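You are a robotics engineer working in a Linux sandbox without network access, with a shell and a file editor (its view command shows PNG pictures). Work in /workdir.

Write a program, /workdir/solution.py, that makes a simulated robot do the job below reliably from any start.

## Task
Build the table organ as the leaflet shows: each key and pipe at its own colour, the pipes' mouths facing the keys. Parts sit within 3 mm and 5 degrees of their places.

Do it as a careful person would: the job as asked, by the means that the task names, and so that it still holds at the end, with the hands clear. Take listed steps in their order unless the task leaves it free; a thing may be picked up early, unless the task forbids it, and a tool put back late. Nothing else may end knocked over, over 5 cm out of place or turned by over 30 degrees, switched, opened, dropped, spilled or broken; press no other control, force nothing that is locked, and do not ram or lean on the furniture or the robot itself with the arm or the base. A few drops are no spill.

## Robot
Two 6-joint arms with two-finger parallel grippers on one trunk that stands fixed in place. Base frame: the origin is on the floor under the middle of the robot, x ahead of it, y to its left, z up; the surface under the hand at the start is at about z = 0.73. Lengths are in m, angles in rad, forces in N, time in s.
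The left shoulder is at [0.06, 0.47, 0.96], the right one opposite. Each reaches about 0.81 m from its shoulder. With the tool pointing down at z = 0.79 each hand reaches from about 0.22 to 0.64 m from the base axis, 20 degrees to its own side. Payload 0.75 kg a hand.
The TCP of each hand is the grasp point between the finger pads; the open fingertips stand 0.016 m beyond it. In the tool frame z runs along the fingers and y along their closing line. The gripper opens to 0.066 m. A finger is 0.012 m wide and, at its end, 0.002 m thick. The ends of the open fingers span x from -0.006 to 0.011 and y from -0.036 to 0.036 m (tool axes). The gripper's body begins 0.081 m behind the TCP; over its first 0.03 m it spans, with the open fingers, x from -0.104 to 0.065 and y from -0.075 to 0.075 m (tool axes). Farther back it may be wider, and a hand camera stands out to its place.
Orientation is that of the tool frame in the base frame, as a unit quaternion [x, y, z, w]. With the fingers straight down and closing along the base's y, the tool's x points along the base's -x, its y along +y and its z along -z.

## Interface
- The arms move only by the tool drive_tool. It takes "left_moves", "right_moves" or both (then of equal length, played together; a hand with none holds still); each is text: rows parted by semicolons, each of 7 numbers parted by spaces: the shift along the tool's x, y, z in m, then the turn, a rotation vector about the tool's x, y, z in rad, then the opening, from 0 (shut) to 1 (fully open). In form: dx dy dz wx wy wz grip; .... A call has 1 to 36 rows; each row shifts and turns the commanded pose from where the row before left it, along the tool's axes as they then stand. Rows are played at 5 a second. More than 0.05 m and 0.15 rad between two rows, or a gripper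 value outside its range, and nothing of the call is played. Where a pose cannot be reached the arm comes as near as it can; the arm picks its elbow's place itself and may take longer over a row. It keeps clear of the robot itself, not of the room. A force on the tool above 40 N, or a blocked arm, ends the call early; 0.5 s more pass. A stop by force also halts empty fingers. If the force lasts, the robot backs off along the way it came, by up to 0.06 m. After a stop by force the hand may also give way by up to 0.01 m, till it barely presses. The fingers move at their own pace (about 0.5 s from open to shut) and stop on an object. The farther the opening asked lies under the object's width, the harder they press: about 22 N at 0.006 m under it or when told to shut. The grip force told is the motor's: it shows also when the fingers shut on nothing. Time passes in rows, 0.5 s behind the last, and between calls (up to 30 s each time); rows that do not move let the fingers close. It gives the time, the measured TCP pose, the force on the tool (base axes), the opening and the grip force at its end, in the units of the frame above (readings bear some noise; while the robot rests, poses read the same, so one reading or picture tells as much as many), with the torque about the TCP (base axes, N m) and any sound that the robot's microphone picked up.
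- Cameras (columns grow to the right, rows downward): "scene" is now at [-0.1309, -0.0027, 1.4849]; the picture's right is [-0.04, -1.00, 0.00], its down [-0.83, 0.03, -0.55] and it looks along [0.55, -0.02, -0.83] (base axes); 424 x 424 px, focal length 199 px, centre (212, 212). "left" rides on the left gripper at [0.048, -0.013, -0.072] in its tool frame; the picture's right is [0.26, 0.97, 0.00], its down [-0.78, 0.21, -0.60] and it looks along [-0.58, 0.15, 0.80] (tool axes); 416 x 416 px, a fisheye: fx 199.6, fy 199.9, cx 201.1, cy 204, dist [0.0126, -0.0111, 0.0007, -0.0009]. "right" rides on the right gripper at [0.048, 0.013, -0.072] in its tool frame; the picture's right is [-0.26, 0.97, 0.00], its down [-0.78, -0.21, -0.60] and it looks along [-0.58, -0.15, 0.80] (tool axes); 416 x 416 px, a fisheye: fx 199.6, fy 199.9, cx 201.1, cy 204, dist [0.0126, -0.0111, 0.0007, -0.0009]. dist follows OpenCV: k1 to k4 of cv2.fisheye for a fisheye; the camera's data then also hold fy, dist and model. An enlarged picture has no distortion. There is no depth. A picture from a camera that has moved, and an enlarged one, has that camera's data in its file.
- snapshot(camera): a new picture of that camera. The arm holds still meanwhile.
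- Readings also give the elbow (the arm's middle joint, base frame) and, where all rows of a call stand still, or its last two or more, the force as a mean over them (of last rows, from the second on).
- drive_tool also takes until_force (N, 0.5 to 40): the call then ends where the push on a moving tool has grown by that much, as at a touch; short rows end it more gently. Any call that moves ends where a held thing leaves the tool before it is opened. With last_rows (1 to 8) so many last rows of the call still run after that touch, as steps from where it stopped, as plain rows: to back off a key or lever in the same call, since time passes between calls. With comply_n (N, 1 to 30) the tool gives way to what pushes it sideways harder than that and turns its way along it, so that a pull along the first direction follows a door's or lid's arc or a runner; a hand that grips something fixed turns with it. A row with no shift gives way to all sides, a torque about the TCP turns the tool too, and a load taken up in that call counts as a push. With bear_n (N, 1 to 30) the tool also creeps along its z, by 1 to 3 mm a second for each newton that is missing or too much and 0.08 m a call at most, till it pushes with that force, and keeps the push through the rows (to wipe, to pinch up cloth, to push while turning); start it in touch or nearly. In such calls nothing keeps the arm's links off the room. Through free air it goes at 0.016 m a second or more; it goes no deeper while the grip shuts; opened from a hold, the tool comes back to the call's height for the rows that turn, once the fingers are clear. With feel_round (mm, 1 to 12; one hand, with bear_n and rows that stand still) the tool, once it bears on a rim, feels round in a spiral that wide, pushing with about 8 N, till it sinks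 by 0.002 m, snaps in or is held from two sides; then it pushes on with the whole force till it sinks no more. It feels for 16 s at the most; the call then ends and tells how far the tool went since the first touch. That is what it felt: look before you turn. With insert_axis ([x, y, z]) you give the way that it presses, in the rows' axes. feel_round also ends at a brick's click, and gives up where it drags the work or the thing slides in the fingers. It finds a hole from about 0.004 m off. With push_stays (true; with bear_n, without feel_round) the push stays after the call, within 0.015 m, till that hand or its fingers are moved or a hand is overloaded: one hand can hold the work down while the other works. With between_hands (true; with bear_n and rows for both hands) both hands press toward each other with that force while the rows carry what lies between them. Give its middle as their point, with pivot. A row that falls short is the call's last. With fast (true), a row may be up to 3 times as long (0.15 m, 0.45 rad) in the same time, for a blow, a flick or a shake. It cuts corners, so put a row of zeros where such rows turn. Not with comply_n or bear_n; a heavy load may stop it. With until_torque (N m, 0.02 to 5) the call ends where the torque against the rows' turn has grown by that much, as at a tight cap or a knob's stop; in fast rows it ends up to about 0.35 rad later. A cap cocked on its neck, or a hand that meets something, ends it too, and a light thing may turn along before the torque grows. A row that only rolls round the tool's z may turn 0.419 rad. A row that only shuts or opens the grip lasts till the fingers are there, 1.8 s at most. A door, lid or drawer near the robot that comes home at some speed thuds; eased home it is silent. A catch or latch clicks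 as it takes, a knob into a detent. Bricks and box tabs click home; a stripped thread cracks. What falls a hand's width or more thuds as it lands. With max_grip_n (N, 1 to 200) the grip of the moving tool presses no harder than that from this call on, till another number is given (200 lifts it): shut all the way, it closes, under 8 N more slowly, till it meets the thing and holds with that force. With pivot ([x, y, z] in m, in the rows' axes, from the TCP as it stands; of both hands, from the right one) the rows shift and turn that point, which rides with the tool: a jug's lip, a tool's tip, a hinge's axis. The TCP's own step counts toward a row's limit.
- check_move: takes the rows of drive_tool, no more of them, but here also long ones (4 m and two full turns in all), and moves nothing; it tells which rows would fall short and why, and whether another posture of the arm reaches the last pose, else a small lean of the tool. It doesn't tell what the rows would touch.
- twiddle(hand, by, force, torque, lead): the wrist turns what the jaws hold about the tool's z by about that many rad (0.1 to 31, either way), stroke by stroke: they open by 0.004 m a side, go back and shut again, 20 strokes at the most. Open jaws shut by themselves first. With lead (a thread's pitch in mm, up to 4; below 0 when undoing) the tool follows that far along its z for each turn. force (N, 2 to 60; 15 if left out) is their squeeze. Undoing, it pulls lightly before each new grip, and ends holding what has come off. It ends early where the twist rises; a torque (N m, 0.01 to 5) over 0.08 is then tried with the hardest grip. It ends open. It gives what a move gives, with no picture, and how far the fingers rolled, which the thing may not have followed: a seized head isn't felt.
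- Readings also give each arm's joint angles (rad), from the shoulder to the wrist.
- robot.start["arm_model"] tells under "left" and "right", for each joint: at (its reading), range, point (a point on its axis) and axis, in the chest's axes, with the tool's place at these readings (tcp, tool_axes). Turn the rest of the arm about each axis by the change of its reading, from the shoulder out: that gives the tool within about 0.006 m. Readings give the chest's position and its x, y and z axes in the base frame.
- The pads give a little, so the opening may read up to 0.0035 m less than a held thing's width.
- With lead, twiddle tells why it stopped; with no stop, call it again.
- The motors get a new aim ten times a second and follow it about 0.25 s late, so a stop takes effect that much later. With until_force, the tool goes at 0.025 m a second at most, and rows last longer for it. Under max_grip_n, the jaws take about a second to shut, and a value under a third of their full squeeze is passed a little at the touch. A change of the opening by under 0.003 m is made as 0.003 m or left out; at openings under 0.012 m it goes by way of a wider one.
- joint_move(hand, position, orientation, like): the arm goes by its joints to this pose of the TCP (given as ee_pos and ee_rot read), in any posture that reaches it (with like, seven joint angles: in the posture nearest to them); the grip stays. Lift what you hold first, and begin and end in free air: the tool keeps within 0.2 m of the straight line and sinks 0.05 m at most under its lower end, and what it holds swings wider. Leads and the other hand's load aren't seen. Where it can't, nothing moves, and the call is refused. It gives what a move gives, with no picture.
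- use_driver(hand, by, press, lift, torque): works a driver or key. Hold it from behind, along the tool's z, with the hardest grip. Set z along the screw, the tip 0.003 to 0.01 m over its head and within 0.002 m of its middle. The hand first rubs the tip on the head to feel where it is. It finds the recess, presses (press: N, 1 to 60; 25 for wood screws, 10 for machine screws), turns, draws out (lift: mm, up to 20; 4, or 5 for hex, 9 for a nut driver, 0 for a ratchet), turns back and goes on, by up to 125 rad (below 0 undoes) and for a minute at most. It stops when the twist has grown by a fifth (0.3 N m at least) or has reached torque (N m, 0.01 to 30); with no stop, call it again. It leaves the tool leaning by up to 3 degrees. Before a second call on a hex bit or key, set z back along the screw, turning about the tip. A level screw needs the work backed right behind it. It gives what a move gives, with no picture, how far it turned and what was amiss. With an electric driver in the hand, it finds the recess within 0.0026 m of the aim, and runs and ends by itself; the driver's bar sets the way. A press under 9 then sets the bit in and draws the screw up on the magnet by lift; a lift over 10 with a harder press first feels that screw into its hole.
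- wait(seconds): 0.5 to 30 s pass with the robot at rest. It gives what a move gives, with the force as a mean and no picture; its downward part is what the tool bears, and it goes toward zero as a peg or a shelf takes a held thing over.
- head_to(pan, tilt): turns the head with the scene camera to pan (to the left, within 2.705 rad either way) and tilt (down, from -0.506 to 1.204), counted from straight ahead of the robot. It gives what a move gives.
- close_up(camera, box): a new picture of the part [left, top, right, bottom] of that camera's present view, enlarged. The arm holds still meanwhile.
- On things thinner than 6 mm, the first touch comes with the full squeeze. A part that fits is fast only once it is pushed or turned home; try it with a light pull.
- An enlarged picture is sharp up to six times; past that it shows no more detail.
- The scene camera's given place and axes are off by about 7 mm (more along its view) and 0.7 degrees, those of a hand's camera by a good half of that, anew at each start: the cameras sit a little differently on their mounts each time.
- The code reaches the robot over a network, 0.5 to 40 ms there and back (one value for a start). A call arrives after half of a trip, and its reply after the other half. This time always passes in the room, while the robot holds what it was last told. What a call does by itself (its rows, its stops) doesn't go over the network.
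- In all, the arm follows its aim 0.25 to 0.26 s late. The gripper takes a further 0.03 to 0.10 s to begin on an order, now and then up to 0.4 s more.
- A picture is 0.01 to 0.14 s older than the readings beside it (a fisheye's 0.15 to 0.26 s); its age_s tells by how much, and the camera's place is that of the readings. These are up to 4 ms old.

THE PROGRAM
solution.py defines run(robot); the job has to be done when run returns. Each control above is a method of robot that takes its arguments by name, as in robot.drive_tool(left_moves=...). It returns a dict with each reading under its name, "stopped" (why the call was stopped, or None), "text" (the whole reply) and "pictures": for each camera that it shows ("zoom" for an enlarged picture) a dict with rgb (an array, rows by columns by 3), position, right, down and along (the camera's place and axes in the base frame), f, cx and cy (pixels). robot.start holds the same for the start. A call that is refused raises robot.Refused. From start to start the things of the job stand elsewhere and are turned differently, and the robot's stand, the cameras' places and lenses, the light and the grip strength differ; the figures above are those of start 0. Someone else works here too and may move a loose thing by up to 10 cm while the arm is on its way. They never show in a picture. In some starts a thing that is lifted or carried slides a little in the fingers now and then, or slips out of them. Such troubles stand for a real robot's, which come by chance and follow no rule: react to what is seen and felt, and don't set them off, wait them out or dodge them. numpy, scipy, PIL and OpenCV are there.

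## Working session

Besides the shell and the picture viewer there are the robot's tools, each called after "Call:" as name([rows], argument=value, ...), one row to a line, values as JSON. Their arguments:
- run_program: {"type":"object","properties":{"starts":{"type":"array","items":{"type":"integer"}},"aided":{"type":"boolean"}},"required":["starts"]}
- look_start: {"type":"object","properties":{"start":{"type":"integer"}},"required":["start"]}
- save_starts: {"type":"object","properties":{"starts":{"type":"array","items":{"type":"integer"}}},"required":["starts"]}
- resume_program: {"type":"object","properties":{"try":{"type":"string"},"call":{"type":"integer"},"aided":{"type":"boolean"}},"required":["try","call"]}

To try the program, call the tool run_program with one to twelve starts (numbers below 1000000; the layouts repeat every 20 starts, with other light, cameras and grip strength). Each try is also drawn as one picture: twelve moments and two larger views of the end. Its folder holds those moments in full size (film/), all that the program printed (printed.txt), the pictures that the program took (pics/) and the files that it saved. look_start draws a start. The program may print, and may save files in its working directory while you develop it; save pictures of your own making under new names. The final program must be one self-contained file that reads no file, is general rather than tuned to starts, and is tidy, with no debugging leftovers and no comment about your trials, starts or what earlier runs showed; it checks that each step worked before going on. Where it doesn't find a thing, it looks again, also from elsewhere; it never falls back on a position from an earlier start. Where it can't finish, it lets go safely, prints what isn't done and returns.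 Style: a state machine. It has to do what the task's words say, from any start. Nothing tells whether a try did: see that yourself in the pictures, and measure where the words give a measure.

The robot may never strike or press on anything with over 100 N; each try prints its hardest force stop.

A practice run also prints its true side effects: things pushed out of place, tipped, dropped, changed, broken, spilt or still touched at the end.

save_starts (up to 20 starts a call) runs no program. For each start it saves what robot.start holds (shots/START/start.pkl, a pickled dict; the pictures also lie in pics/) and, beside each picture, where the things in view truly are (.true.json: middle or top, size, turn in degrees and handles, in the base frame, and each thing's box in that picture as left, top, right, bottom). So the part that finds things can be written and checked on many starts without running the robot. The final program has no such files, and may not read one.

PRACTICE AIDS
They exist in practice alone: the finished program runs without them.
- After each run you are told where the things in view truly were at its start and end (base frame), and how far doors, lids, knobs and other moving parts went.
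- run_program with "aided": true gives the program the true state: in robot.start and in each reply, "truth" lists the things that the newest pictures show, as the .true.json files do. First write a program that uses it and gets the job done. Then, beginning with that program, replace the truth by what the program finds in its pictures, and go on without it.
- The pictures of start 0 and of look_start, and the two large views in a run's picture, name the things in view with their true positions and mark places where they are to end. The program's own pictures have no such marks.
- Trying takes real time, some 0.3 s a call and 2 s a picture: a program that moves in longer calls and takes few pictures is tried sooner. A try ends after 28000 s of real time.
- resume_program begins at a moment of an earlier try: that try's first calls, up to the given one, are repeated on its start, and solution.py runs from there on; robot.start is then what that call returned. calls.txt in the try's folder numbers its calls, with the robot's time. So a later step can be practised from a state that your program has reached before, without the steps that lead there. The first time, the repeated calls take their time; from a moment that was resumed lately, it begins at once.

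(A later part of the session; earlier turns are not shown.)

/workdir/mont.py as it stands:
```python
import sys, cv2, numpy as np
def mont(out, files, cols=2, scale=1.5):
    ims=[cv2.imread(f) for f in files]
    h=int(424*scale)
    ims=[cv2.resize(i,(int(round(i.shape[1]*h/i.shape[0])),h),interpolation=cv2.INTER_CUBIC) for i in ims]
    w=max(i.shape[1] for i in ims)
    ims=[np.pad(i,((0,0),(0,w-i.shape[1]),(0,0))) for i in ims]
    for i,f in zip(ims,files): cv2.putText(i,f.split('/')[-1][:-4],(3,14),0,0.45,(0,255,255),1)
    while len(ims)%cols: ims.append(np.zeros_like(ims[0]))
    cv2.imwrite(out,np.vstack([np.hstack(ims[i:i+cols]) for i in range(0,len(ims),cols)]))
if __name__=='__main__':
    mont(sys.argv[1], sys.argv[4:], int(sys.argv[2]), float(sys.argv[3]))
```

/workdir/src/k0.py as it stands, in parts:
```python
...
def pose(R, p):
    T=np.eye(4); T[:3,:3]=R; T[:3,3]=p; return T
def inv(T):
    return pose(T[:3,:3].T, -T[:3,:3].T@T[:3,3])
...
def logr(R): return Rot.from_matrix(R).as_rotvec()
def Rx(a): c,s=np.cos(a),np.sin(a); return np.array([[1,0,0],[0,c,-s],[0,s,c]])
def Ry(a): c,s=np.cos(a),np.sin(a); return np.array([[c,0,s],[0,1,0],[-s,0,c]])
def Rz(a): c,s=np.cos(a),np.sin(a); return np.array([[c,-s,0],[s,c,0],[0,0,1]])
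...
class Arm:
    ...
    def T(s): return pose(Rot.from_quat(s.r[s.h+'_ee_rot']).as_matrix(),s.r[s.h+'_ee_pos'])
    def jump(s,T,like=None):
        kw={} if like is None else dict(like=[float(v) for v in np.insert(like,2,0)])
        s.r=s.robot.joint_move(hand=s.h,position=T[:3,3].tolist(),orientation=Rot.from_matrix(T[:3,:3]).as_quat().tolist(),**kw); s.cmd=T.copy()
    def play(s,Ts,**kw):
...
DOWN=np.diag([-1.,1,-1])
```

```bash
cd /workdir; cat > src/k1.py <<'EOF'
SIDE={'left':-1.0,'right':1.0}
def fk(h,q,L3=0.2):
    s=SIDE[h]; A=Rz(s*q[0]); B=A@Ry(q[1]+q[2])
    R=B@Rz(s*q[3])@Ry(q[4])@Rz(s*q[5])
    p=np.array([0.06,-0.47*s,0.96])+A@Ry(q[1])@[0.06,0,0.3]+B[:,2]*0.3+R[:,2]*L3
    return pose(R,p)
EOF
python3 - <<'EOF'
exec(open('src/k0.py').read()); exec(open('src/k1.py').read())
log=pickle.load(open('runs/005_start1/log.pkl','rb'))
for h in ('left','right'):
    E=[];Q=[]
    for hh,qc,r in log:
        if hh!=h: continue
        q=np.array(r[h+'_joint angles'])[J]; T=fk(h,q); Q.append(q)
        Tr=pose(Rot.from_quat(r[h+'_ee_rot']).as_matrix(),r[h+'_ee_pos'])
        D=inv(T)@Tr; E.append(np.r_[D[:3,3],logr(D[:3,:3])]*1e3)
    E=np.array(E); print(h,E[:20].mean(0).round(2),E[20:].mean(0).round(2),E[20:].std(0).round(2))
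    print(np.unique(np.array(Q)[:,1]))
for s in (0,3,9,10):
    st=pickle.load(open(f'shots/{s}/start.pkl','rb'))
    for h in ('left','right'):
        m=st['arm_model'][h]; T=fk(h,np.array(m['at'])[J]); print(s,h,((T[:3,3]-[0,0,0.96]-m['tcp'])*1e3).round(2),(logr(T[:3,:3].T@np.array(m['tool_axes']).T)*1e3).round(2), end=' ')
        p=st['pictures'][h]; C=pose(np.array([p['right'],p['down'],p['along']]).T,p['position']); D=inv(pose(np.array(m['tool_axes']).T,np.array(m['tcp'])+[0,0,.96]))@C
        print(D[:3,3].round(4),D[:3,2].round(3),p['f'],p['cx'],p['cy'],p['dist'])
    print(st['chest position'],st['chest axes'],st['pictures']['scene']['f'],st['pictures']['scene']['position'],st['head pan, tilt'])
EOF
```

```text
left [ 0.34  0.02 -0.13  0.2  -0.51 -1.01] [-0.1   0.4  -0.61 -0.24 -1.05 -1.  ] [0.34 0.2  0.35 0.99 1.   1.24]
[-0.232 -0.23  -0.215 -0.209 -0.208 -0.195 -0.192 -0.19  -0.188 -0.187
 -0.168 -0.166 -0.157 -0.15  -0.148 -0.138 -0.129 -0.127  0.672  0.674
  0.675  0.684  0.695  0.698  0.705  0.709  0.714  0.73   0.735  0.745
  0.75   0.754  0.764  0.766  0.768]
right [ 0.39  0.02 -0.17  0.07 -0.82  0.77] [-0.08 -0.27 -0.62 -0.24 -0.61  0.69] [0.36 0.29 0.31 1.34 0.84 1.25]
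[-0.229 -0.227 -0.22  -0.213 -0.206 -0.199 -0.194 -0.19  -0.187 -0.171
 -0.166 -0.161 -0.15  -0.148 -0.14  -0.133 -0.127  0.675  0.677  0.691
  0.695  0.698  0.703  0.71   0.712  0.723  0.737  0.747  0.749  0.761
  0.763]
0 left [ 0.19 -0.35 -0.38] [ 0.02 -0.75 -0.78] [ 0.0477 -0.0127 -0.0727] [-0.576  0.153  0.803] 199.6 201.1 204.0 [ 0.0126 -0.0111  0.0007 -0.0009]
0 right [ 0.16  0.35 -0.34] [ 0.06 -0.73  0.78] [ 0.0485  0.0122 -0.0724] [-0.576 -0.153  0.803] 199.6 201.1 204.0 [ 0.0126 -0.0111  0.0007 -0.0009]
[0.0, 0.0001, 0.96] [[1.0, 0.0, 0.0], [0.0, 1.0, 0.0], [0.0, 0.0, 1.0]] 199.0 [-0.1309 -0.0027  1.4849] [-0.035, 0.988]
3 left [ 0.23 -0.33 -0.37] [-0.15 -0.74 -0.9 ] [ 0.048  -0.0125 -0.0728] [-0.576  0.152  0.803] 199.6 201.1 204.0 [ 0.0126 -0.0111  0.0007 -0.0009]
3 right [ 0.27  0.3  -0.4 ] [-0.01 -0.76  0.82] [ 0.0481  0.0123 -0.0724] [-0.576 -0.154  0.803] 199.6 201.1 204.0 [ 0.0126 -0.0111  0.0007 -0.0009]
[-0.0001, 0.0001, 0.96] [[1.0, -0.0002, 0.0], [0.0002, 1.0, 0.0], [0.0, 0.0, 1.0]] 219.7 [-0.1223 -0.0029  1.4995] [-0.035, 0.829]
9 left [ 0.12 -0.32 -0.57] [-0.03 -0.78 -0.88] [ 0.0477 -0.0129 -0.0724] [-0.578  0.153  0.802] 199.6 201.1 204.0 [ 0.0126 -0.0111  0.0007 -0.0009]
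9 right [ 0.26  0.29 -0.15] [ 0.04 -0.62  0.72] [ 0.0487  0.0124 -0.0724] [-0.578 -0.152  0.802] 199.6 201.1 204.0 [ 0.0126 -0.0111  0.0007 -0.0009]
[-0.0, -0.0001, 0.9601] [[1.0, -0.0002, 0.0], [0.0002, 1.0, 0.0], [0.0, 0.0, 1.0]] 168.2 [-0.1233 -0.0172  1.5006] [-0.204, 0.817]
10 left [ 0.27  0.21 -0.31] [-0.1 -0.9 -0.9] [ 0.0477 -0.0133 -0.0726] [-0.577  0.153  0.802] 199.6 201.1 204.0 [ 0.0126 -0.0111  0.0007 -0.0009]
10 right [ 0.22  0.25 -0.31] [-0.03 -0.84  0.89] [ 0.0489  0.0123 -0.0724] [-0.577 -0.152  0.803] 199.6 201.1 204.0 [ 0.0126 -0.0111  0.0007 -0.0009]
[0.0001, 0.0001, 0.9601] [[1.0, -0.0002, 0.0], [0.0002, 1.0, 0.0], [0.0, 0.0, 1.0]] 168.7 [-0.1343 -0.0047  1.4846] [-0.065, 1.018]
```

```bash
cd /workdir; cat >> src/k1.py <<'EOF'
LO=np.array([-3.05,-1.81,0.25,-3.05,-1.83,-3.05]); HI=np.array([3.05,1.22,3.1,3.05,2.199,3.05])
def ik(h,T):
    s=SIDE[h]; w=T[:3,3]-0.2*T[:3,2]-[0.06,-0.47*s,0.96]
    hd=np.arctan2(w[1],w[0]); r=np.hypot(w[0],w[1]); D=np.hypot(r,w[2]); L1=np.hypot(.06,.3); L2=.3
    if D>0.605: return []
    ph=np.arctan2(r,w[2]); al=np.arccos((L1**2+D**2-L2**2)/(2*L1*D)); be=np.arccos((L2**2+D**2-L1**2)/(2*L2*D))
    q2=ph-al-np.arctan2(.06,.3); q4=ph+be-q2
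    M=(Rz(hd)@Ry(q2+q4)).T@T[:3,:3]; b=np.arccos(np.clip(M[2,2],-1,1)); out=[]
    for g in (1,-1):
        a=np.arctan2(g*M[1,2],g*M[0,2]); c=np.arctan2(g*M[2,1],-g*M[2,0])
        q=np.array([s*hd,q2,q4,s*a,g*b,s*c])
        if (q>LO).all() and (q<HI).all(): out.append(q)
    return out
def go(a,T):
    S=ik(a.h,T)
    if not S: print('no ik',a.h,T[:3,3]); return False
    q=min(S,key=lambda q:np.abs(q-a.q).sum())
    try: a.jump(T,q)
    except a.robot.Refused as e: print('refused',e); return False
    return True
def zoom_at(robot,cam,P,half,pic):
    d=np.array(P)-pic['position']; c=np.array([d@pic['right'],d@pic['down'],d@pic['along']])
    if 'dist' in pic:
        r=np.hypot(c[0],c[1]); th=np.arctan2(r,c[2]); u=pic['cx']+pic['f']*th*c[0]/r; v=pic['cy']+pic['f']*th*c[1]/r
    else: u=pic['cx']+pic['f']*c[0]/c[2]; v=pic['cy']+pic['f']*c[1]/c[2]
    return robot.close_up(camera=cam,box=[int(u-half),int(v-half),int(u-half)+int(2*half),int(v-half)+int(2*half)])['pictures']['zoom']
def truth(r):
    return {t['name']:pose(Rz(np.radians(t['yaw'])),t['centre']) for t in r['truth']}
EOF
cat src/k0.py src/k1.py - > solution.py <<'EOF'
def run(robot):
    log=[]
    L=Arm(robot,'left'); R=Arm(robot,'right'); W=truth(robot.start)
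    def park(a): go(a,pose(DOWN,[0.25,-0.62*SIDE[a.h],1.12]))
    park(L); park(R)
    robot.head_to(pan=0,tilt=0.85); sc=robot.snapshot(camera='scene')['pictures']['scene']
    C=W['organ wind chest']; c=C[:3,3]
    half=sc['f']/199*35
    log.append(('head chest',None,zoom_at(robot,'scene',c,half*1.15,sc)))
    for n in ('black key rail','pipe rack board'):
        log.append(('head '+n,None,zoom_at(robot,'scene',W[n][:3,3],half*1.2,sc)))
    log.append(('head stand',None,zoom_at(robot,'scene',W['teal lipped organ pipe'][:3,3]+[0.03,0,0],half,sc)))
    rng=np.random.default_rng(0)
    for a in (R,L):
        s=SIDE[a.h]
        go(a,pose(DOWN,[0.36,-0.2*s,1.08]))
        n=0
        while n<22:
            Rt=Rz(rng.uniform(-1.0,1.0)+s*0.5)@Ry(-rng.uniform(0,0.7))@Rx(rng.normal()*0.15)@DOWN
            if n>=16: Rt=Rz(rng.uniform(-0.7,0.7)+s*0.8)@Ry(-rng.uniform(0.5,1.0))@DOWN@Rz(np.pi)
            p=c+[rng.uniform(-0.12,0.04),-s*rng.uniform(-0.02,0.12),rng.uniform(0.09,0.15)]
            if n>=16: p[2]+=0.03
            T=pose(Rt,p); S=ik(a.h,T)
            if not S or S[0][2]<0.5 or (a.h=='left' and (p-0.15*Rt[:,2])[1]>0.16): continue
            if n==16: go(a,pose(DOWN,[0.36,-0.1*s,1.05]))
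            if go(a,T):
                log.append((a.h,a.r,robot.snapshot(camera=a.h)['pictures'][a.h]))
            n+=1
        go(a,pose(DOWN,[0.36,-0.1*s,1.1])); park(a)
    # gripper silhouettes
    robot.head_to(pan=0,tilt=0.35); sc=robot.snapshot(camera='scene')['pictures']['scene']
    Rc=np.array([sc['right'],sc['down'],sc['along']]).T; P=sc['position']+0.6*sc['along']+[0,-0.1,0]
    v=(P-sc['position']); v/=np.linalg.norm(v); zt=np.cross([0,0,1],v); zt/=np.linalg.norm(zt)
    for g in (1.0,0.35):
        R.g=g; R.play([R.cmd]*4)
        for ang in (0,np.pi/2):
            Rt=np.array([np.cross(v,zt),v,zt]).T@Rz(ang)
            if go(R,pose(Rt,P+0.1*zt)):
                log.append(('sil',R.r,zoom_at(robot,'scene',P+0.01*zt,half*1.35,sc)))
                log.append(('silhand',R.r,robot.snapshot(camera='right')['pictures']['right']))
    pickle.dump(log,open('log.pkl','wb'))
EOF
```

```text
(no output)
```

Call:
run_program(starts=[2], aided=true)

```text
start 2: the program ran to its end; ended at 111 s after 112 calls; force stops 0; side effects: none; picture: runs/007_start2/film.png
truly, at the start (base frame, m): organ wind chest middle [0.482, 0.022, 0.769], turned -92.0 degrees; black key rail middle [0.259, 0.022, 0.748], turned -91.0 degrees; pipe rack board middle [0.342, 0.027, 0.75], turned -85.0 degrees; red organ key middle [0.532, -0.27, 0.738], turned -80.0 degrees; orange organ key middle [0.461, -0.406, 0.738], turned -96.0 degrees; yellow organ key middle [0.514, -0.485, 0.738], turned -178.0 degrees; green organ key middle [0.362, -0.231, 0.738], turned -106.0 degrees; teal organ key middle [0.278, -0.462, 0.738], turned 36.0 degrees; blue organ key middle [0.505, -0.341, 0.738], turned -114.0 degrees; purple organ key middle [0.378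, -0.33, 0.738], turned -81.0 degrees; pink organ key middle [0.477, -0.203, 0.738], turned -100.0 degrees; red lipped organ pipe middle [0.55, 0.339, 0.841], turned -65.0 degrees; orange lipped organ pipe middle [0.515, 0.451, 0.833], turned -87.0 degrees; yellow lipped organ pipe middle [0.567, 0.284, 0.825], turned -68.0 degrees; green lipped organ pipe middle [0.532, 0.394, 0.821], turned -53.0 degrees; teal lipped organ pipe middle [0.463, 0.374, 0.815], turned -79.0 degrees
truly, at the end (base frame, m): organ wind chest middle [0.482, 0.022, 0.769], turned -92.0 degrees; black key rail middle [0.259, 0.022, 0.748], turned -91.0 degrees; pipe rack board middle [0.342, 0.027, 0.75], turned -85.0 degrees; red organ key middle [0.532, -0.27, 0.738], turned -80.0 degrees; orange organ key middle [0.461, -0.406, 0.738], turned -96.0 degrees; yellow organ key middle [0.514, -0.485, 0.738], turned -178.0 degrees; green organ key middle [0.362, -0.231, 0.738], turned -106.0 degrees; teal organ key middle [0.278, -0.462, 0.738], turned 36.0 degrees; blue organ key middle [0.505, -0.341, 0.738], turned -114.0 degrees; purple organ key middle [0.378, -0.33, 0.738], turned -81.0 degrees; pink organ key middle [0.477, -0.203, 0.738], turned -100.0 degrees; red lipped organ pipe middle [0.55, 0.339, 0.841], turned -65.0 degrees; orange lipped organ pipe middle [0.515, 0.451, 0.833], turned -87.0 degrees; yellow lipped organ pipe middle [0.567, 0.284, 0.825], turned -68.0 degrees; green lipped organ pipe middle [0.532, 0.394, 0.821], turned -53.0 degrees; teal lipped organ pipe middle [0.463, 0.374, 0.815], turned -79.0 degrees
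refused it found no way there; nothing moved
refused it found no way there; nothing moved
refused it found no way there; nothing moved
refused it found no way there; nothing moved
```

```bash
cd /workdir; cat runs/007*/printed.txt; ls runs/007*/pics | grep zoom.png | tr '\n' ' '; python3 mont.py tmp/a.png 2 1.5 $(ls runs/007*/pics/*zoom.png | tail -4)
```

```text
refused it found no way there; nothing moved
refused it found no way there; nothing moved
refused it found no way there; nothing moved
refused it found no way there; nothing moved
006_zoom.png 007_zoom.png 008_zoom.png 009_zoom.png 
```

View /workdir/tmp/a.png

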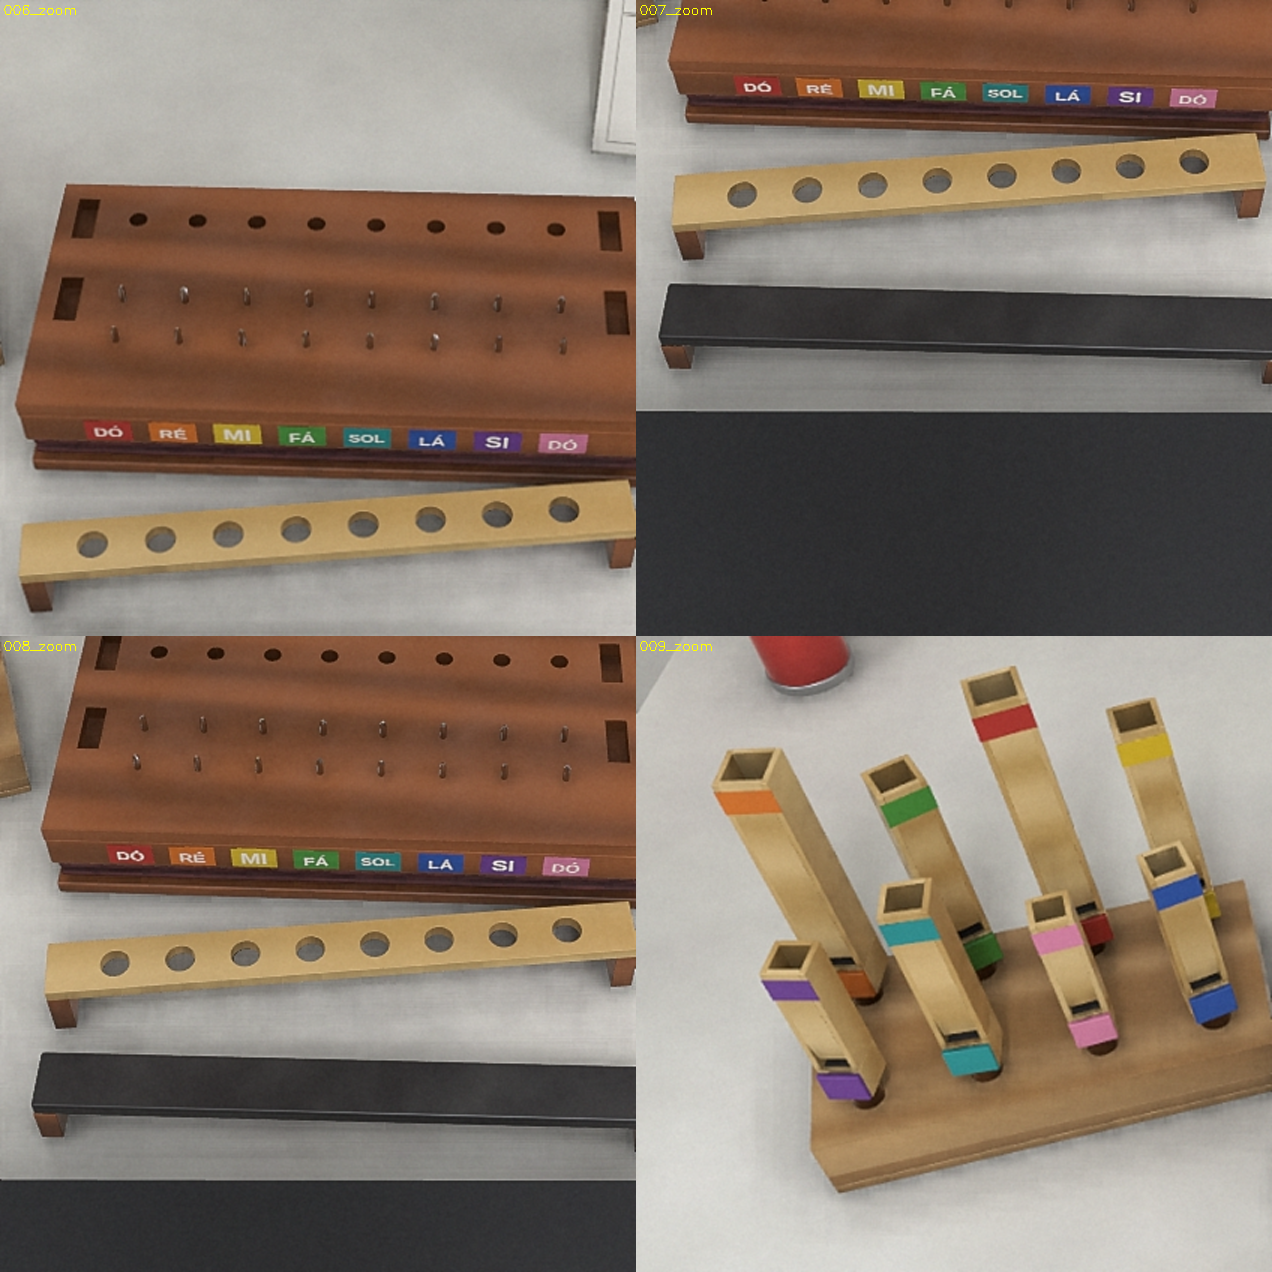

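```bash
cd /workdir; cat > src/v0.py <<'EOF'
import cv2
class View:
    def __init__(s,pic):
        s.rgb=np.asarray(pic['rgb']); s.f=pic['f']; s.fy=pic.get('fy',pic['f']); s.cx=pic['cx']; s.cy=pic['cy']; s.dist=pic.get('dist')
        s.T=pose(Rot.from_matrix(np.array([pic['right'],pic['down'],pic['along']]).T).as_matrix(),pic['position'])
    def proj(s,c):
        if s.dist is None:
            z=np.maximum(c[...,2],1e-4); return np.stack([s.cx+s.f*c[...,0]/z,s.cy+s.fy*c[...,1]/z],-1)
        r=np.hypot(c[...,0],c[...,1])+1e-12; t=np.minimum(np.arctan2(r,c[...,2]),1.7); t2=t*t; k=s.dist
        d=t*(1+t2*(k[0]+t2*(k[1]+t2*(k[2]+t2*k[3]))))/r
        return np.stack([s.cx+s.f*d*c[...,0],s.cy+s.fy*d*c[...,1]],-1)
def app(T,P): return np.asarray(P)@T[:3,:3].T+T[:3,3]
def rectify(v,M,xr,yr,res,z=0):
    X,Y=np.meshgrid(np.arange(xr[0],xr[1],res),np.arange(yr[1],yr[0],-res))
    uv=v.proj(app(M,np.stack([X,Y,np.full_like(X,z)],-1))).astype(np.float32)
    return cv2.remap(v.rgb,uv[...,0]-0.5,uv[...,1]-0.5,cv2.INTER_CUBIC)
def save(n,im): cv2.imwrite(n,np.ascontiguousarray(im[...,::-1]))
EOF
cat > lib.py <<'EOF'
for _f in ('k0','k1','v0'): exec(open('/workdir/src/%s.py'%_f).read())
import json
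def loadpic(p):
    d=json.load(open(p[:-4]+'.json')); d['rgb']=cv2.imread(p)[...,::-1].copy(); return d
np.set_printoptions(suppress=True,linewidth=200)
EOF
python3 - <<'EOF'
exec(open('lib.py').read())
v=View(loadpic('runs/007_start2/pics/006_zoom.png'))
C=pose(Rz(np.radians(-92)),[0.482,0.022,0.80])
im=rectify(v,inv(v.T)@C,(-0.2,0.2),(-0.12,0.11),0.00035)
for x in range(-200,200,20):
    u=int((x+200)/0.35); cv2.line(im,(u,0),(u,8),(255,255,0)); cv2.putText(im,str(x),(u-10,20),0,0.35,(0,0,0))
for y in range(-120,110,10):
    u=int((110-y)/0.35); cv2.line(im,(0,u),(8,u),(255,255,0)); cv2.putText(im,str(y),(10,u+3),0,0.35,(0,0,0))
save('tmp/a.png',im)
EOF
python3 mont.py tmp/b.png 4 0.85 $(ls runs/007*/pics/*_right.png | sed -n '2,5p;18,19p') $(ls runs/007*/pics/*_left.png | sed -n '3p;19p')
```

```text
(no output)
```

View /workdir/tmp/a.png

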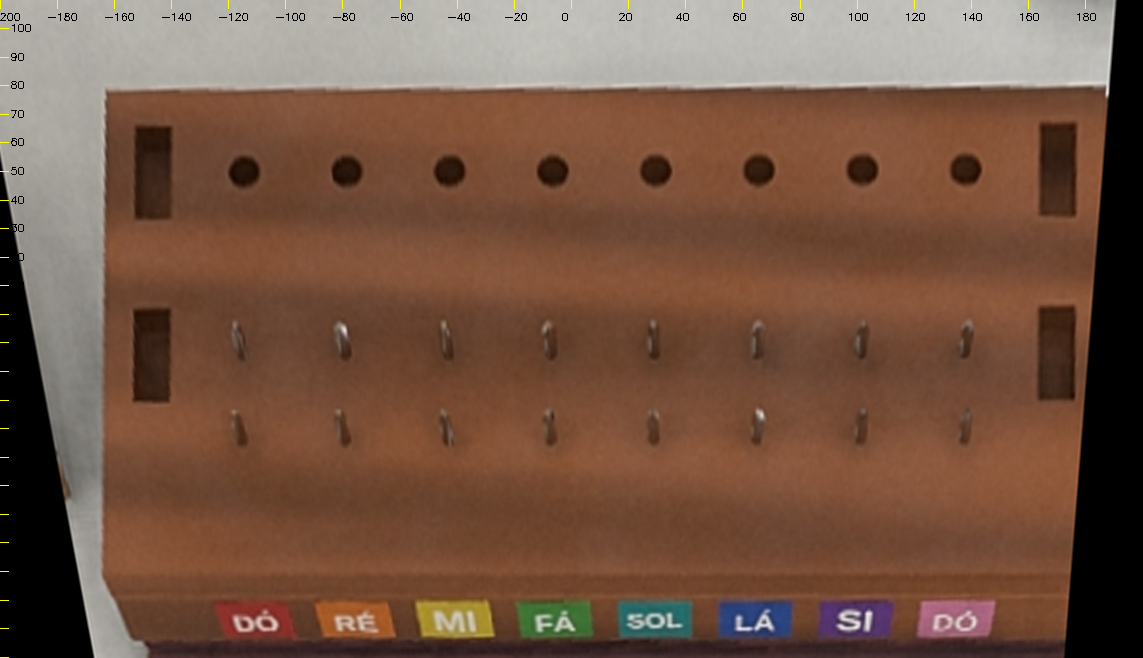

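View /workdir/tmp/b.png

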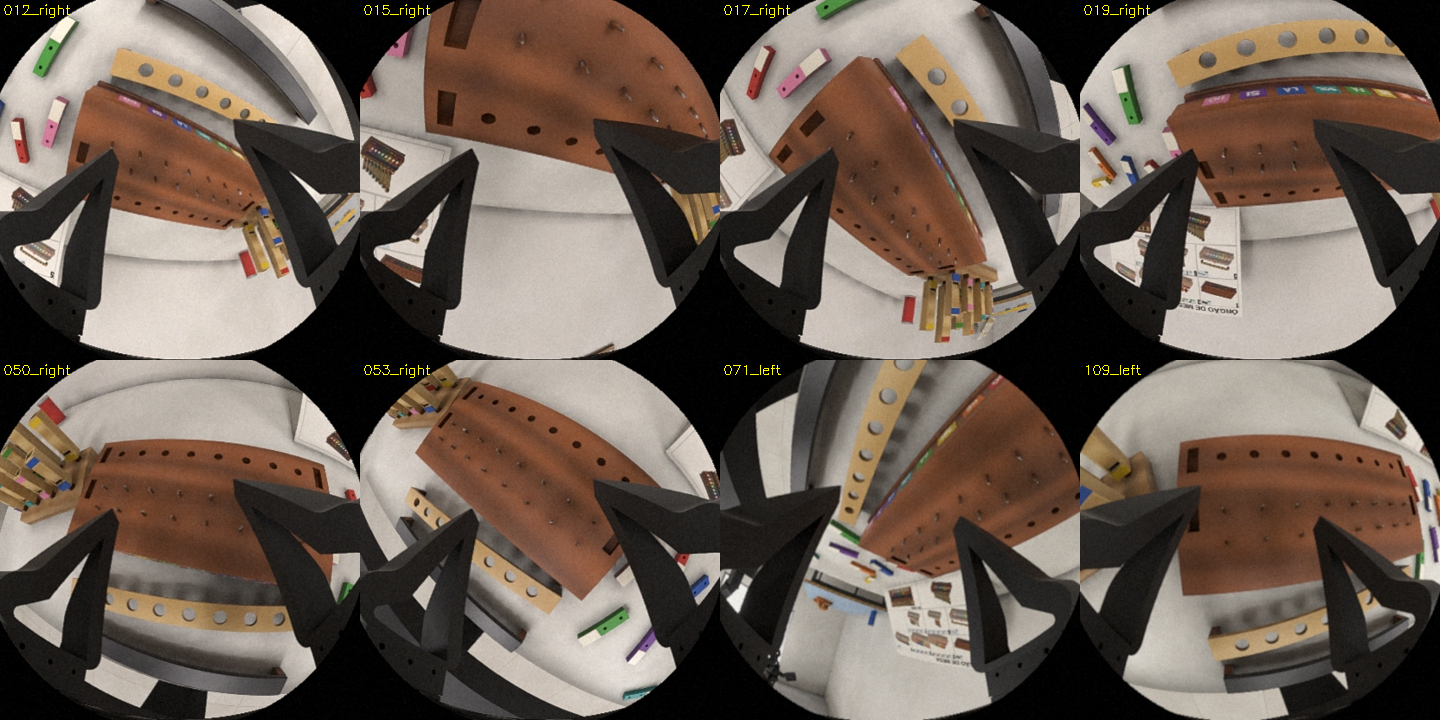

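```bash
cd /workdir; cat >> src/k1.py <<'EOF'
def goq(a,q):
    q0=a.q; n=int(np.ceil(np.abs((q-q0)*[1,1,1,.7,.8,.4]).max()/0.8))
    for i in range(1,n+1):
        qi=q0+(q-q0)*i/n
        try: a.jump(fk(a.h,qi),qi)
        except a.robot.Refused as e: print('refused',e,qi.round(2)); return False
    return True
def go(a,T):
    S=ik(a.h,T)
    if not S: print('no ik',a.h,T[:3,3]); return False
    return goq(a,min(S,key=lambda q:np.abs(q-a.q).sum()))
def grip(a,g): a.g=g; a.play([a.cmd]*4)
def lean(h,p,t):
    hd=np.arctan2(p[1]+0.47*SIDE[h],p[0]-0.06); return pose(Rz(hd)@Ry(-t)@DOWN,p)
EOF
cat src/k0.py src/k1.py - > solution.py <<'EOF'
def run(robot):
    log=[]
    L=Arm(robot,'left'); R=Arm(robot,'right'); W=truth(robot.start)
    def park(a): go(a,pose(DOWN,[0.25,-0.62*SIDE[a.h],1.12]))
    def snap(a,tag): log.append((tag,a.h,a.r,robot.snapshot(camera=a.h)['pictures'][a.h]))
    for a in (L,R):
        T=a.T; T[2,3]=1.12; go(a,T); park(a)
    robot.head_to(pan=0,tilt=0.85); sc=robot.snapshot(camera='scene')['pictures']['scene']
    for y in (0.37,-0.05,-0.47):
        log.append(('tile','scene',None,zoom_at(robot,'scene',[0.45,y,0.76],sc['f']/199*58,sc)))
    c=W['organ wind chest'][:3,3]
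    for n in ('orange organ key','blue organ key'):
        p=W[n][:3,3]+[0,0,0.09]
        if go(R,lean('right',p,0.15)): snap(R,n)
    if go(R,lean('right',c+[-0.08,-0.08,0.14],0.5)): snap(R,'chest')
    if go(R,lean('right',W['black key rail'][:3,3]+[0,-0.05,0.12],0.2)): snap(R,'rail')
    park(R)
    p=W['teal lipped organ pipe'][:3,3].copy(); p[2]=1.02
    if go(L,lean('left',p,0.3)): snap(L,'stand')
    if go(L,lean('left',np.array([c[0]-0.08,c[1]+0.05,1.05]),0.5)): snap(L,'chest')
    pickle.dump((log,robot.start['truth'],L.r['truth']),open('log.pkl','wb'))
EOF
```

```text
(no output)
```

Call:
run_program(starts=[0,1,3,8,9,10,14,18], aided=true)

```text
start 0: the program ran to its end; ended at 25 s after 29 calls; force stops 0; side effects: none; picture: runs/008_start0/film.png
truly, at the start (base frame, m): organ wind chest middle [0.497, -0.026, 0.769], turned 87.0 degrees; black key rail middle [0.271, 0.009, 0.748], turned -91.0 degrees; pipe rack board middle [0.358, -0.001, 0.75], turned -95.0 degrees; red organ key middle [0.597, -0.285, 0.738], turned -168.0 degrees; orange organ key middle [0.373, -0.339, 0.738], turned -80.0 degrees; yellow organ key middle [0.498, -0.514, 0.738], turned -172.0 degrees; green organ key middle [0.317, -0.236, 0.738], turned -97.0 degrees; teal organ key middle [0.336, -0.468, 0.738], turned -174.0 degrees; blue organ key middle [0.466, -0.332, 0.738], turned 154.0 degrees; purple organ key middle [0.333, -0.287, 0.738], turned -88.0 degrees; pink organ key middle [0.488, -0.251, 0.738], turned -85.0 degrees; red lipped organ pipe middle [0.448, 0.271, 0.841], turned -81.0 degrees; orange lipped organ pipe middle [0.445, 0.388, 0.833], turned -103.0 degrees; yellow lipped organ pipe middle [0.449, 0.213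, 0.825], turned -84.0 degrees; green lipped organ pipe middle [0.447, 0.329, 0.821], turned -69.0 degrees; teal lipped organ pipe middle [0.374, 0.328, 0.815], turned -95.0 degrees
truly, at the end (base frame, m): organ wind chest middle [0.497, -0.026, 0.769], turned 87.0 degrees; black key rail middle [0.271, 0.009, 0.748], turned -91.0 degrees; pipe rack board middle [0.358, -0.001, 0.75], turned -95.0 degrees; red organ key middle [0.597, -0.285, 0.738], turned -168.0 degrees; orange organ key middle [0.373, -0.339, 0.738], turned -80.0 degrees; yellow organ key middle [0.498, -0.514, 0.738], turned -172.0 degrees; green organ key middle [0.317, -0.236, 0.738], turned -97.0 degrees; teal organ key middle [0.336, -0.468, 0.738], turned -174.0 degrees; blue organ key middle [0.466, -0.332, 0.738], turned 154.0 degrees; purple organ key middle [0.333, -0.287, 0.738], turned -88.0 degrees; pink organ key middle [0.488, -0.251, 0.738], turned -85.0 degrees; red lipped organ pipe middle [0.448, 0.271, 0.841], turned -81.0 degrees; orange lipped organ pipe middle [0.445, 0.388, 0.833], turned -103.0 degrees; yellow lipped organ pipe middle [0.449, 0.213, 0.825], turned -84.0 degrees; green lipped organ pipe middle [0.447, 0.329, 0.821], turned -69.0 degrees; teal lipped organ pipe middle [0.374, 0.328, 0.815], turned -95.0 degrees

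start 1: the program ran to its end; ended at 24 s after 28 calls; force stops 0; side effects: none; picture: runs/008_start1/film.png
truly, at the start (base frame, m): organ wind chest middle [0.45, -0.051, 0.769], turned -89.0 degrees; black key rail middle [0.225, 0.056, 0.748], turned -91.0 degrees; pipe rack board middle [0.282, 0.026, 0.75], turned -92.0 degrees; red organ key middle [0.457, -0.342, 0.738], turned -75.0 degrees; orange organ key middle [0.286, -0.421, 0.738], turned -82.0 degrees; yellow organ key middle [0.483, -0.553, 0.738], turned 108.0 degrees; green organ key middle [0.249, -0.194, 0.738], turned -91.0 degrees; teal organ key middle [0.303, -0.5, 0.738], turned 90.0 degrees; blue organ key middle [0.435, -0.399, 0.738], turned -101.0 degrees; purple organ key middle [0.33, -0.268, 0.738], turned -84.0 degrees; pink organ key middle [0.451, -0.284, 0.738], turned -105.0 degrees; red lipped organ pipe middle [0.517, 0.313, 0.841], turned -54.0 degrees; orange lipped organ pipe middle [0.463, 0.415, 0.833], turned -76.0 degrees; yellow lipped organ pipe middle [0.545, 0.262, 0.825], turned -57.0 degrees; green lipped organ pipe middle [0.49, 0.364, 0.821], turned -42.0 degrees; teal lipped organ pipe middle [0.426, 0.33, 0.815], turned -68.0 degrees
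truly, at the end (base frame, m): organ wind chest middle [0.45, -0.051, 0.769], turned -89.0 degrees; black key rail middle [0.225, 0.056, 0.748], turned -91.0 degrees; pipe rack board middle [0.282, 0.026, 0.75], turned -92.0 degrees; red organ key middle [0.457, -0.342, 0.738], turned -75.0 degrees; orange organ key middle [0.286, -0.421, 0.738], turned -82.0 degrees; yellow organ key middle [0.483, -0.553, 0.738], turned 108.0 degrees; green organ key middle [0.249, -0.194, 0.738], turned -91.0 degrees; teal organ key middle [0.303, -0.5, 0.738], turned 90.0 degrees; blue organ key middle [0.435, -0.399, 0.738], turned -101.0 degrees; purple organ key middle [0.33, -0.268, 0.738], turned -84.0 degrees; pink organ key middle [0.451, -0.284, 0.738], turned -105.0 degrees; red lipped organ pipe middle [0.517, 0.313, 0.841], turned -54.0 degrees; orange lipped organ pipe middle [0.463, 0.415, 0.833], turned -76.0 degrees; yellow lipped organ pipe middle [0.545, 0.262, 0.825], turned -57.0 degrees; green lipped organ pipe middle [0.49, 0.364, 0.821], turned -42.0 degrees; teal lipped organ pipe middle [0.426, 0.33, 0.815], turned -68.0 degrees
no ik left [0.3458 0.0694 1.12  ]

start 3: the program ran to its end; ended at 26 s after 29 calls; force stops 0; side effects: none; picture: runs/008_start3/film.png
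truly, at the start (base frame, m): organ wind chest middle [0.487, 0.013, 0.769], turned -91.0 degrees; black key rail middle [0.278, -0.01, 0.748], turned -89.0 degrees; pipe rack board middle [0.358, 0.013, 0.75], turned -90.0 degrees; red organ key middle [0.454, -0.296, 0.738], turned -92.0 degrees; orange organ key middle [0.347, -0.377, 0.738], turned -63.0 degrees; yellow organ key middle [0.491, -0.453, 0.738], turned 158.0 degrees; green organ key middle [0.325, -0.222, 0.738], turned 110.0 degrees; teal organ key middle [0.286, -0.492, 0.738], turned 144.0 degrees; blue organ key middle [0.562, -0.329, 0.738], turned -117.0 degrees; purple organ key middle [0.301, -0.294, 0.738], turned -73.0 degrees; pink organ key middle [0.562, -0.229, 0.738], turned 3.0 degrees; red lipped organ pipe middle [0.471, 0.332, 0.841], turned -74.0 degrees; orange lipped organ pipe middle [0.455, 0.448, 0.833], turned -96.0 degrees; yellow lipped organ pipe middle [0.479, 0.275, 0.825], turned -77.0 degrees; green lipped organ pipe middle [0.463, 0.389, 0.821], turned -62.0 degrees; teal lipped organ pipe middle [0.391, 0.38, 0.815], turned -88.0 degrees
truly, at the end (base frame, m): organ wind chest middle [0.487, 0.013, 0.769], turned -91.0 degrees; black key rail middle [0.278, -0.01, 0.748], turned -89.0 degrees; pipe rack board middle [0.358, 0.013, 0.75], turned -90.0 degrees; red organ key middle [0.454, -0.296, 0.738], turned -92.0 degrees; orange organ key middle [0.347, -0.377, 0.738], turned -63.0 degrees; yellow organ key middle [0.491, -0.453, 0.738], turned 158.0 degrees; green organ key middle [0.325, -0.222, 0.738], turned 110.0 degrees; teal organ key middle [0.286, -0.492, 0.738], turned 144.0 degrees; blue organ key middle [0.562, -0.329, 0.738], turned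 -117.0 degrees; purple organ key middle [0.301, -0.294, 0.738], turned -73.0 degrees; pink organ key middle [0.562, -0.229, 0.738], turned 3.0 degrees; red lipped organ pipe middle [0.471, 0.332, 0.841], turned -74.0 degrees; orange lipped organ pipe middle [0.455, 0.448, 0.833], turned -96.0 degrees; yellow lipped organ pipe middle [0.479, 0.275, 0.825], turned -77.0 degrees; green lipped organ pipe middle [0.463, 0.389, 0.821], turned -62.0 degrees; teal lipped organ pipe middle [0.391, 0.38, 0.815], turned -88.0 degrees

start 8: the program ran to its end; ended at 26 s after 29 calls; force stops 0; side effects: none; picture: runs/008_start8/film.png
truly, at the start (base frame, m): organ wind chest middle [0.44, -0.062, 0.769], turned -93.0 degrees; black key rail middle [0.222, 0.103, 0.748], turned -87.0 degrees; pipe rack board middle [0.287, -0.056, 0.75], turned -87.0 degrees; red organ key middle [0.494, -0.342, 0.738], turned -107.0 degrees; orange organ key middle [0.299, -0.406, 0.738], turned 112.0 degrees; yellow organ key middle [0.5, -0.5, 0.738], turned 36.0 degrees; green organ key middle [0.254, -0.293, 0.738], turned -75.0 degrees; teal organ key middle [0.296, -0.477, 0.738], turned -61.0 degrees; blue organ key middle [0.457, -0.403, 0.738], turned -79.0 degrees; purple organ key middle [0.36, -0.341, 0.738], turned -73.0 degrees; pink organ key middle [0.517, -0.281, 0.738], turned 75.0 degrees; red lipped organ pipe middle [0.439, 0.271, 0.841], turned -80.0 degrees; orange lipped organ pipe middle [0.436, 0.388, 0.833], turned -102.0 degrees; yellow lipped organ pipe middle [0.441, 0.213, 0.825], turned -83.0 degrees; green lipped organ pipe middle [0.437, 0.329, 0.821], turned -68.0 degrees; teal lipped organ pipe middle [0.365, 0.327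, 0.815], turned -94.0 degrees
truly, at the end (base frame, m): organ wind chest middle [0.44, -0.062, 0.769], turned -93.0 degrees; black key rail middle [0.222, 0.103, 0.748], turned -87.0 degrees; pipe rack board middle [0.287, -0.056, 0.75], turned -87.0 degrees; red organ key middle [0.494, -0.342, 0.738], turned -107.0 degrees; orange organ key middle [0.299, -0.406, 0.738], turned 112.0 degrees; yellow organ key middle [0.5, -0.5, 0.738], turned 36.0 degrees; green organ key middle [0.254, -0.293, 0.738], turned -75.0 degrees; teal organ key middle [0.296, -0.477, 0.738], turned -61.0 degrees; blue organ key middle [0.457, -0.403, 0.738], turned -79.0 degrees; purple organ key middle [0.36, -0.341, 0.738], turned -73.0 degrees; pink organ key middle [0.517, -0.281, 0.738], turned 75.0 degrees; red lipped organ pipe middle [0.439, 0.271, 0.841], turned -80.0 degrees; orange lipped organ pipe middle [0.436, 0.388, 0.833], turned -102.0 degrees; yellow lipped organ pipe middle [0.441, 0.213, 0.825], turned -83.0 degrees; green lipped organ pipe middle [0.437, 0.329, 0.821], turned -68.0 degrees; teal lipped organ pipe middle [0.365, 0.327, 0.815], turned -94.0 degrees

start 9: the program ran to its end; ended at 24 s after 27 calls; force stops 0; side effects: none; picture: runs/008_start9/film.png
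truly, at the start (base frame, m): organ wind chest middle [0.617, -0.064, 0.769], turned 8.0 degrees; black key rail middle [0.315, -0.192, 0.748], turned -95.0 degrees; pipe rack board middle [0.398, -0.116, 0.75], turned -91.0 degrees; red organ key middle [0.632, -0.419, 0.738], turned -69.0 degrees; orange organ key middle [0.369, -0.506, 0.738], turned 97.0 degrees; yellow organ key middle [0.612, -0.662, 0.738], turned 167.0 degrees; green organ key middle [0.354, -0.396, 0.738], turned -73.0 degrees; teal organ key middle [0.376, -0.577, 0.738], turned 57.0 degrees; blue organ key middle [0.516, -0.585, 0.738], turned -36.0 degrees; purple organ key middle [0.43, -0.452, 0.738], turned -93.0 degrees; pink organ key middle [0.607, -0.278, 0.738], turned 90.0 degrees; red lipped organ pipe middle [0.545, 0.199, 0.841], turned -73.0 degrees; orange lipped organ pipe middle [0.527, 0.315, 0.833], turned -95.0 degrees; yellow lipped organ pipe middle [0.553, 0.142, 0.825], turned -76.0 degrees; green lipped organ pipe middle [0.536, 0.256, 0.821], turned -61.0 degrees; teal lipped organ pipe middle [0.465, 0.246, 0.815], turned -87.0 degrees
truly, at the end (base frame, m): organ wind chest middle [0.617, -0.064, 0.769], turned 8.0 degrees; black key rail middle [0.315, -0.192, 0.748], turned -95.0 degrees; pipe rack board middle [0.398, -0.116, 0.75], turned -91.0 degrees; red organ key middle [0.632, -0.419, 0.738], turned -69.0 degrees; orange organ key middle [0.369, -0.506, 0.738], turned 97.0 degrees; yellow organ key middle [0.612, -0.662, 0.738], turned 167.0 degrees; green organ key middle [0.354, -0.396, 0.738], turned -73.0 degrees; teal organ key middle [0.376, -0.577, 0.738], turned 57.0 degrees; blue organ key middle [0.516, -0.585, 0.738], turned -36.0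 degrees; purple organ key middle [0.43, -0.452, 0.738], turned -93.0 degrees; pink organ key middle [0.607, -0.278, 0.738], turned 90.0 degrees; red lipped organ pipe middle [0.545, 0.199, 0.841], turned -73.0 degrees; orange lipped organ pipe middle [0.527, 0.315, 0.833], turned -95.0 degrees; yellow lipped organ pipe middle [0.553, 0.142, 0.825], turned -76.0 degrees; green lipped organ pipe middle [0.536, 0.256, 0.821], turned -61.0 degrees; teal lipped organ pipe middle [0.465, 0.246, 0.815], turned -87.0 degrees
no ik left [0.3495 0.0376 1.12  ]
no ik left [ 0.537 -0.014  1.05 ]

start 10: the program ran to its end; ended at 23 s after 26 calls; force stops 0; side effects: none; picture: runs/008_start10/film.png
truly, at the start (base frame, m): organ wind chest middle [0.543, -0.15, 0.769], turned -93.0 degrees; black key rail middle [0.317, -0.207, 0.748], turned -90.0 degrees; pipe rack board middle [0.397, -0.115, 0.75], turned -87.0 degrees; red organ key middle [0.666, -0.389, 0.738], turned -109.0 degrees; orange organ key middle [0.324, -0.467, 0.738], turned 18.0 degrees; yellow organ key middle [0.557, -0.582, 0.738], turned -85.0 degrees; green organ key middle [0.401, -0.377, 0.738], turned -95.0 degrees; teal organ key middle [0.458, -0.509, 0.738], turned 50.0 degrees; blue organ key middle [0.633, -0.505, 0.738], turned -45.0 degrees; purple organ key middle [0.416, -0.434, 0.738], turned -77.0 degrees; pink organ key middle [0.554, -0.425, 0.738], turned -90.0 degrees; red lipped organ pipe middle [0.566, 0.153, 0.841], turned -111.0 degrees; orange lipped organ pipe middle [0.623, 0.254, 0.833], turned -133.0 degrees; yellow lipped organ pipe middle [0.537, 0.102, 0.825], turned -114.0 degrees; green lipped organ pipe middle [0.594, 0.203, 0.821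], turned -99.0 degrees; teal lipped organ pipe middle [0.532, 0.239, 0.815], turned -125.0 degrees
truly, at the end (base frame, m): organ wind chest middle [0.543, -0.15, 0.769], turned -93.0 degrees; black key rail middle [0.317, -0.207, 0.748], turned -90.0 degrees; pipe rack board middle [0.397, -0.115, 0.75], turned -87.0 degrees; red organ key middle [0.666, -0.389, 0.738], turned -109.0 degrees; orange organ key middle [0.324, -0.467, 0.738], turned 18.0 degrees; yellow organ key middle [0.557, -0.582, 0.738], turned -85.0 degrees; green organ key middle [0.401, -0.377, 0.738], turned -95.0 degrees; teal organ key middle [0.458, -0.509, 0.738], turned 50.0 degrees; blue organ key middle [0.633, -0.505, 0.738], turned -45.0 degrees; purple organ key middle [0.416, -0.434, 0.738], turned -77.0 degrees; pink organ key middle [0.554, -0.425, 0.738], turned -90.0 degrees; red lipped organ pipe middle [0.566, 0.153, 0.841], turned -111.0 degrees; orange lipped organ pipe middle [0.623, 0.254, 0.833], turned -133.0 degrees; yellow lipped organ pipe middle [0.537, 0.102, 0.825], turned -114.0 degrees; green lipped organ pipe middle [0.594, 0.203, 0.821], turned -99.0 degrees; teal lipped organ pipe middle [0.532, 0.239, 0.815], turned -125.0 degrees
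no ik left [ 0.463 -0.1    1.05 ]

start 14: the program ran to its end; ended at 26 s after 29 calls; force stops 0; side effects: none; picture: runs/008_start14/film.png
truly, at the start (base frame, m): organ wind chest middle [0.551, 0.0, 0.769], turned 156.0 degrees; black key rail middle [0.24, 0.034, 0.748], turned -92.0 degrees; pipe rack board middle [0.299, -0.08, 0.75], turned -92.0 degrees; red organ key middle [0.464, -0.342, 0.738], turned -96.0 degrees; orange organ key middle [0.25, -0.441, 0.738], turned 176.0 degrees; yellow organ key middle [0.457, -0.453, 0.738], turned 95.0 degrees; green organ key middle [0.275, -0.28, 0.738], turned -84.0 degrees; teal organ key middle [0.441, -0.534, 0.738], turned 73.0 degrees; blue organ key middle [0.432, -0.397, 0.738], turned -89.0 degrees; purple organ key middle [0.247, -0.326, 0.738], turned -91.0 degrees; pink organ key middle [0.375, -0.218, 0.738], turned -30.0 degrees; red lipped organ pipe middle [0.401, 0.301, 0.841], turned -70.0 degrees; orange lipped organ pipe middle [0.377, 0.415, 0.833], turned -92.0 degrees; yellow lipped organ pipe middle [0.414, 0.244, 0.825], turned -73.0 degrees; green lipped organ pipe middle [0.39, 0.357, 0.821], turned -58.0 degrees; teal lipped organ pipe middle [0.319, 0.343, 0.815], turned -84.0 degrees
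truly, at the end (base frame, m): organ wind chest middle [0.551, 0.0, 0.769], turned 156.0 degrees; black key rail middle [0.24, 0.034, 0.748], turned -92.0 degrees; pipe rack board middle [0.299, -0.08, 0.75], turned -92.0 degrees; red organ key middle [0.464, -0.342, 0.738], turned -96.0 degrees; orange organ key middle [0.25, -0.441, 0.738], turned 176.0 degrees; yellow organ key middle [0.457, -0.453, 0.738], turned 95.0 degrees; green organ key middle [0.275, -0.28, 0.738], turned -84.0 degrees; teal organ key middle [0.441, -0.534, 0.738], turned 73.0 degrees; blue organ key middle [0.432, -0.397, 0.738], turned -89.0 degrees; purple organ key middle [0.247, -0.326, 0.738], turned -91.0 degrees; pink organ key middle [0.375, -0.218, 0.738], turned -30.0 degrees; red lipped organ pipe middle [0.401, 0.301, 0.841], turned -70.0 degrees; orange lipped organ pipe middle [0.377, 0.415, 0.833], turned -92.0 degrees; yellow lipped organ pipe middle [0.414, 0.244, 0.825], turned -73.0 degrees; green lipped organ pipe middle [0.39, 0.357, 0.821], turned -58.0 degrees; teal lipped organ pipe middle [0.319, 0.343, 0.815], turned -84.0 degrees

start 18: the program ran to its end; ended at 25 s after 28 calls; force stops 0; side effects: none; picture: runs/008_start18/film.png
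truly, at the start (base frame, m): organ wind chest middle [0.529, -0.015, 0.769], turned -177.0 degrees; black key rail middle [0.215, 0.072, 0.748], turned -89.0 degrees; pipe rack board middle [0.302, -0.027, 0.75], turned -95.0 degrees; red organ key middle [0.549, -0.377, 0.738], turned 10.0 degrees; orange organ key middle [0.246, -0.388, 0.738], turned -117.0 degrees; yellow organ key middle [0.423, -0.531, 0.738], turned -125.0 degrees; green organ key middle [0.269, -0.292, 0.738], turned -134.0 degrees; teal organ key middle [0.313, -0.526, 0.738], turned 21.0 degrees; blue organ key middle [0.443, -0.394, 0.738], turned -73.0 degrees; purple organ key middle [0.392, -0.334, 0.738], turned 96.0 degrees; pink organ key middle [0.45, -0.236, 0.738], turned -125.0 degrees; red lipped organ pipe middle [0.548, 0.215, 0.841], turned -57.0 degrees; orange lipped organ pipe middle [0.5, 0.321, 0.833], turned -79.0 degrees; yellow lipped organ pipe middle [0.573, 0.163, 0.825], turned -60.0 degrees; green lipped organ pipe middle [0.524, 0.268, 0.821], turned -45.0 degrees; teal lipped organ pipe middle [0.459, 0.239, 0.815], turned -71.0 degrees
truly, at the end (base frame, m): organ wind chest middle [0.529, -0.015, 0.769], turned -177.0 degrees; black key rail middle [0.215, 0.072, 0.748], turned -89.0 degrees; pipe rack board middle [0.302, -0.027, 0.75], turned -95.0 degrees; red organ key middle [0.549, -0.377, 0.738], turned 10.0 degrees; orange organ key middle [0.246, -0.388, 0.738], turned -117.0 degrees; yellow organ key middle [0.423, -0.531, 0.738], turned -125.0 degrees; green organ key middle [0.269, -0.292, 0.738], turned -134.0 degrees; teal organ key middle [0.313, -0.526, 0.738], turned 21.0 degrees; blue organ key middle [0.443, -0.394, 0.738],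 turned -73.0 degrees; purple organ key middle [0.392, -0.334, 0.738], turned 96.0 degrees; pink organ key middle [0.45, -0.236, 0.738], turned -125.0 degrees; red lipped organ pipe middle [0.548, 0.215, 0.841], turned -57.0 degrees; orange lipped organ pipe middle [0.5, 0.321, 0.833], turned -79.0 degrees; yellow lipped organ pipe middle [0.573, 0.163, 0.825], turned -60.0 degrees; green lipped organ pipe middle [0.524, 0.268, 0.821], turned -45.0 degrees; teal lipped organ pipe middle [0.459, 0.239, 0.815], turned -71.0 degrees
```

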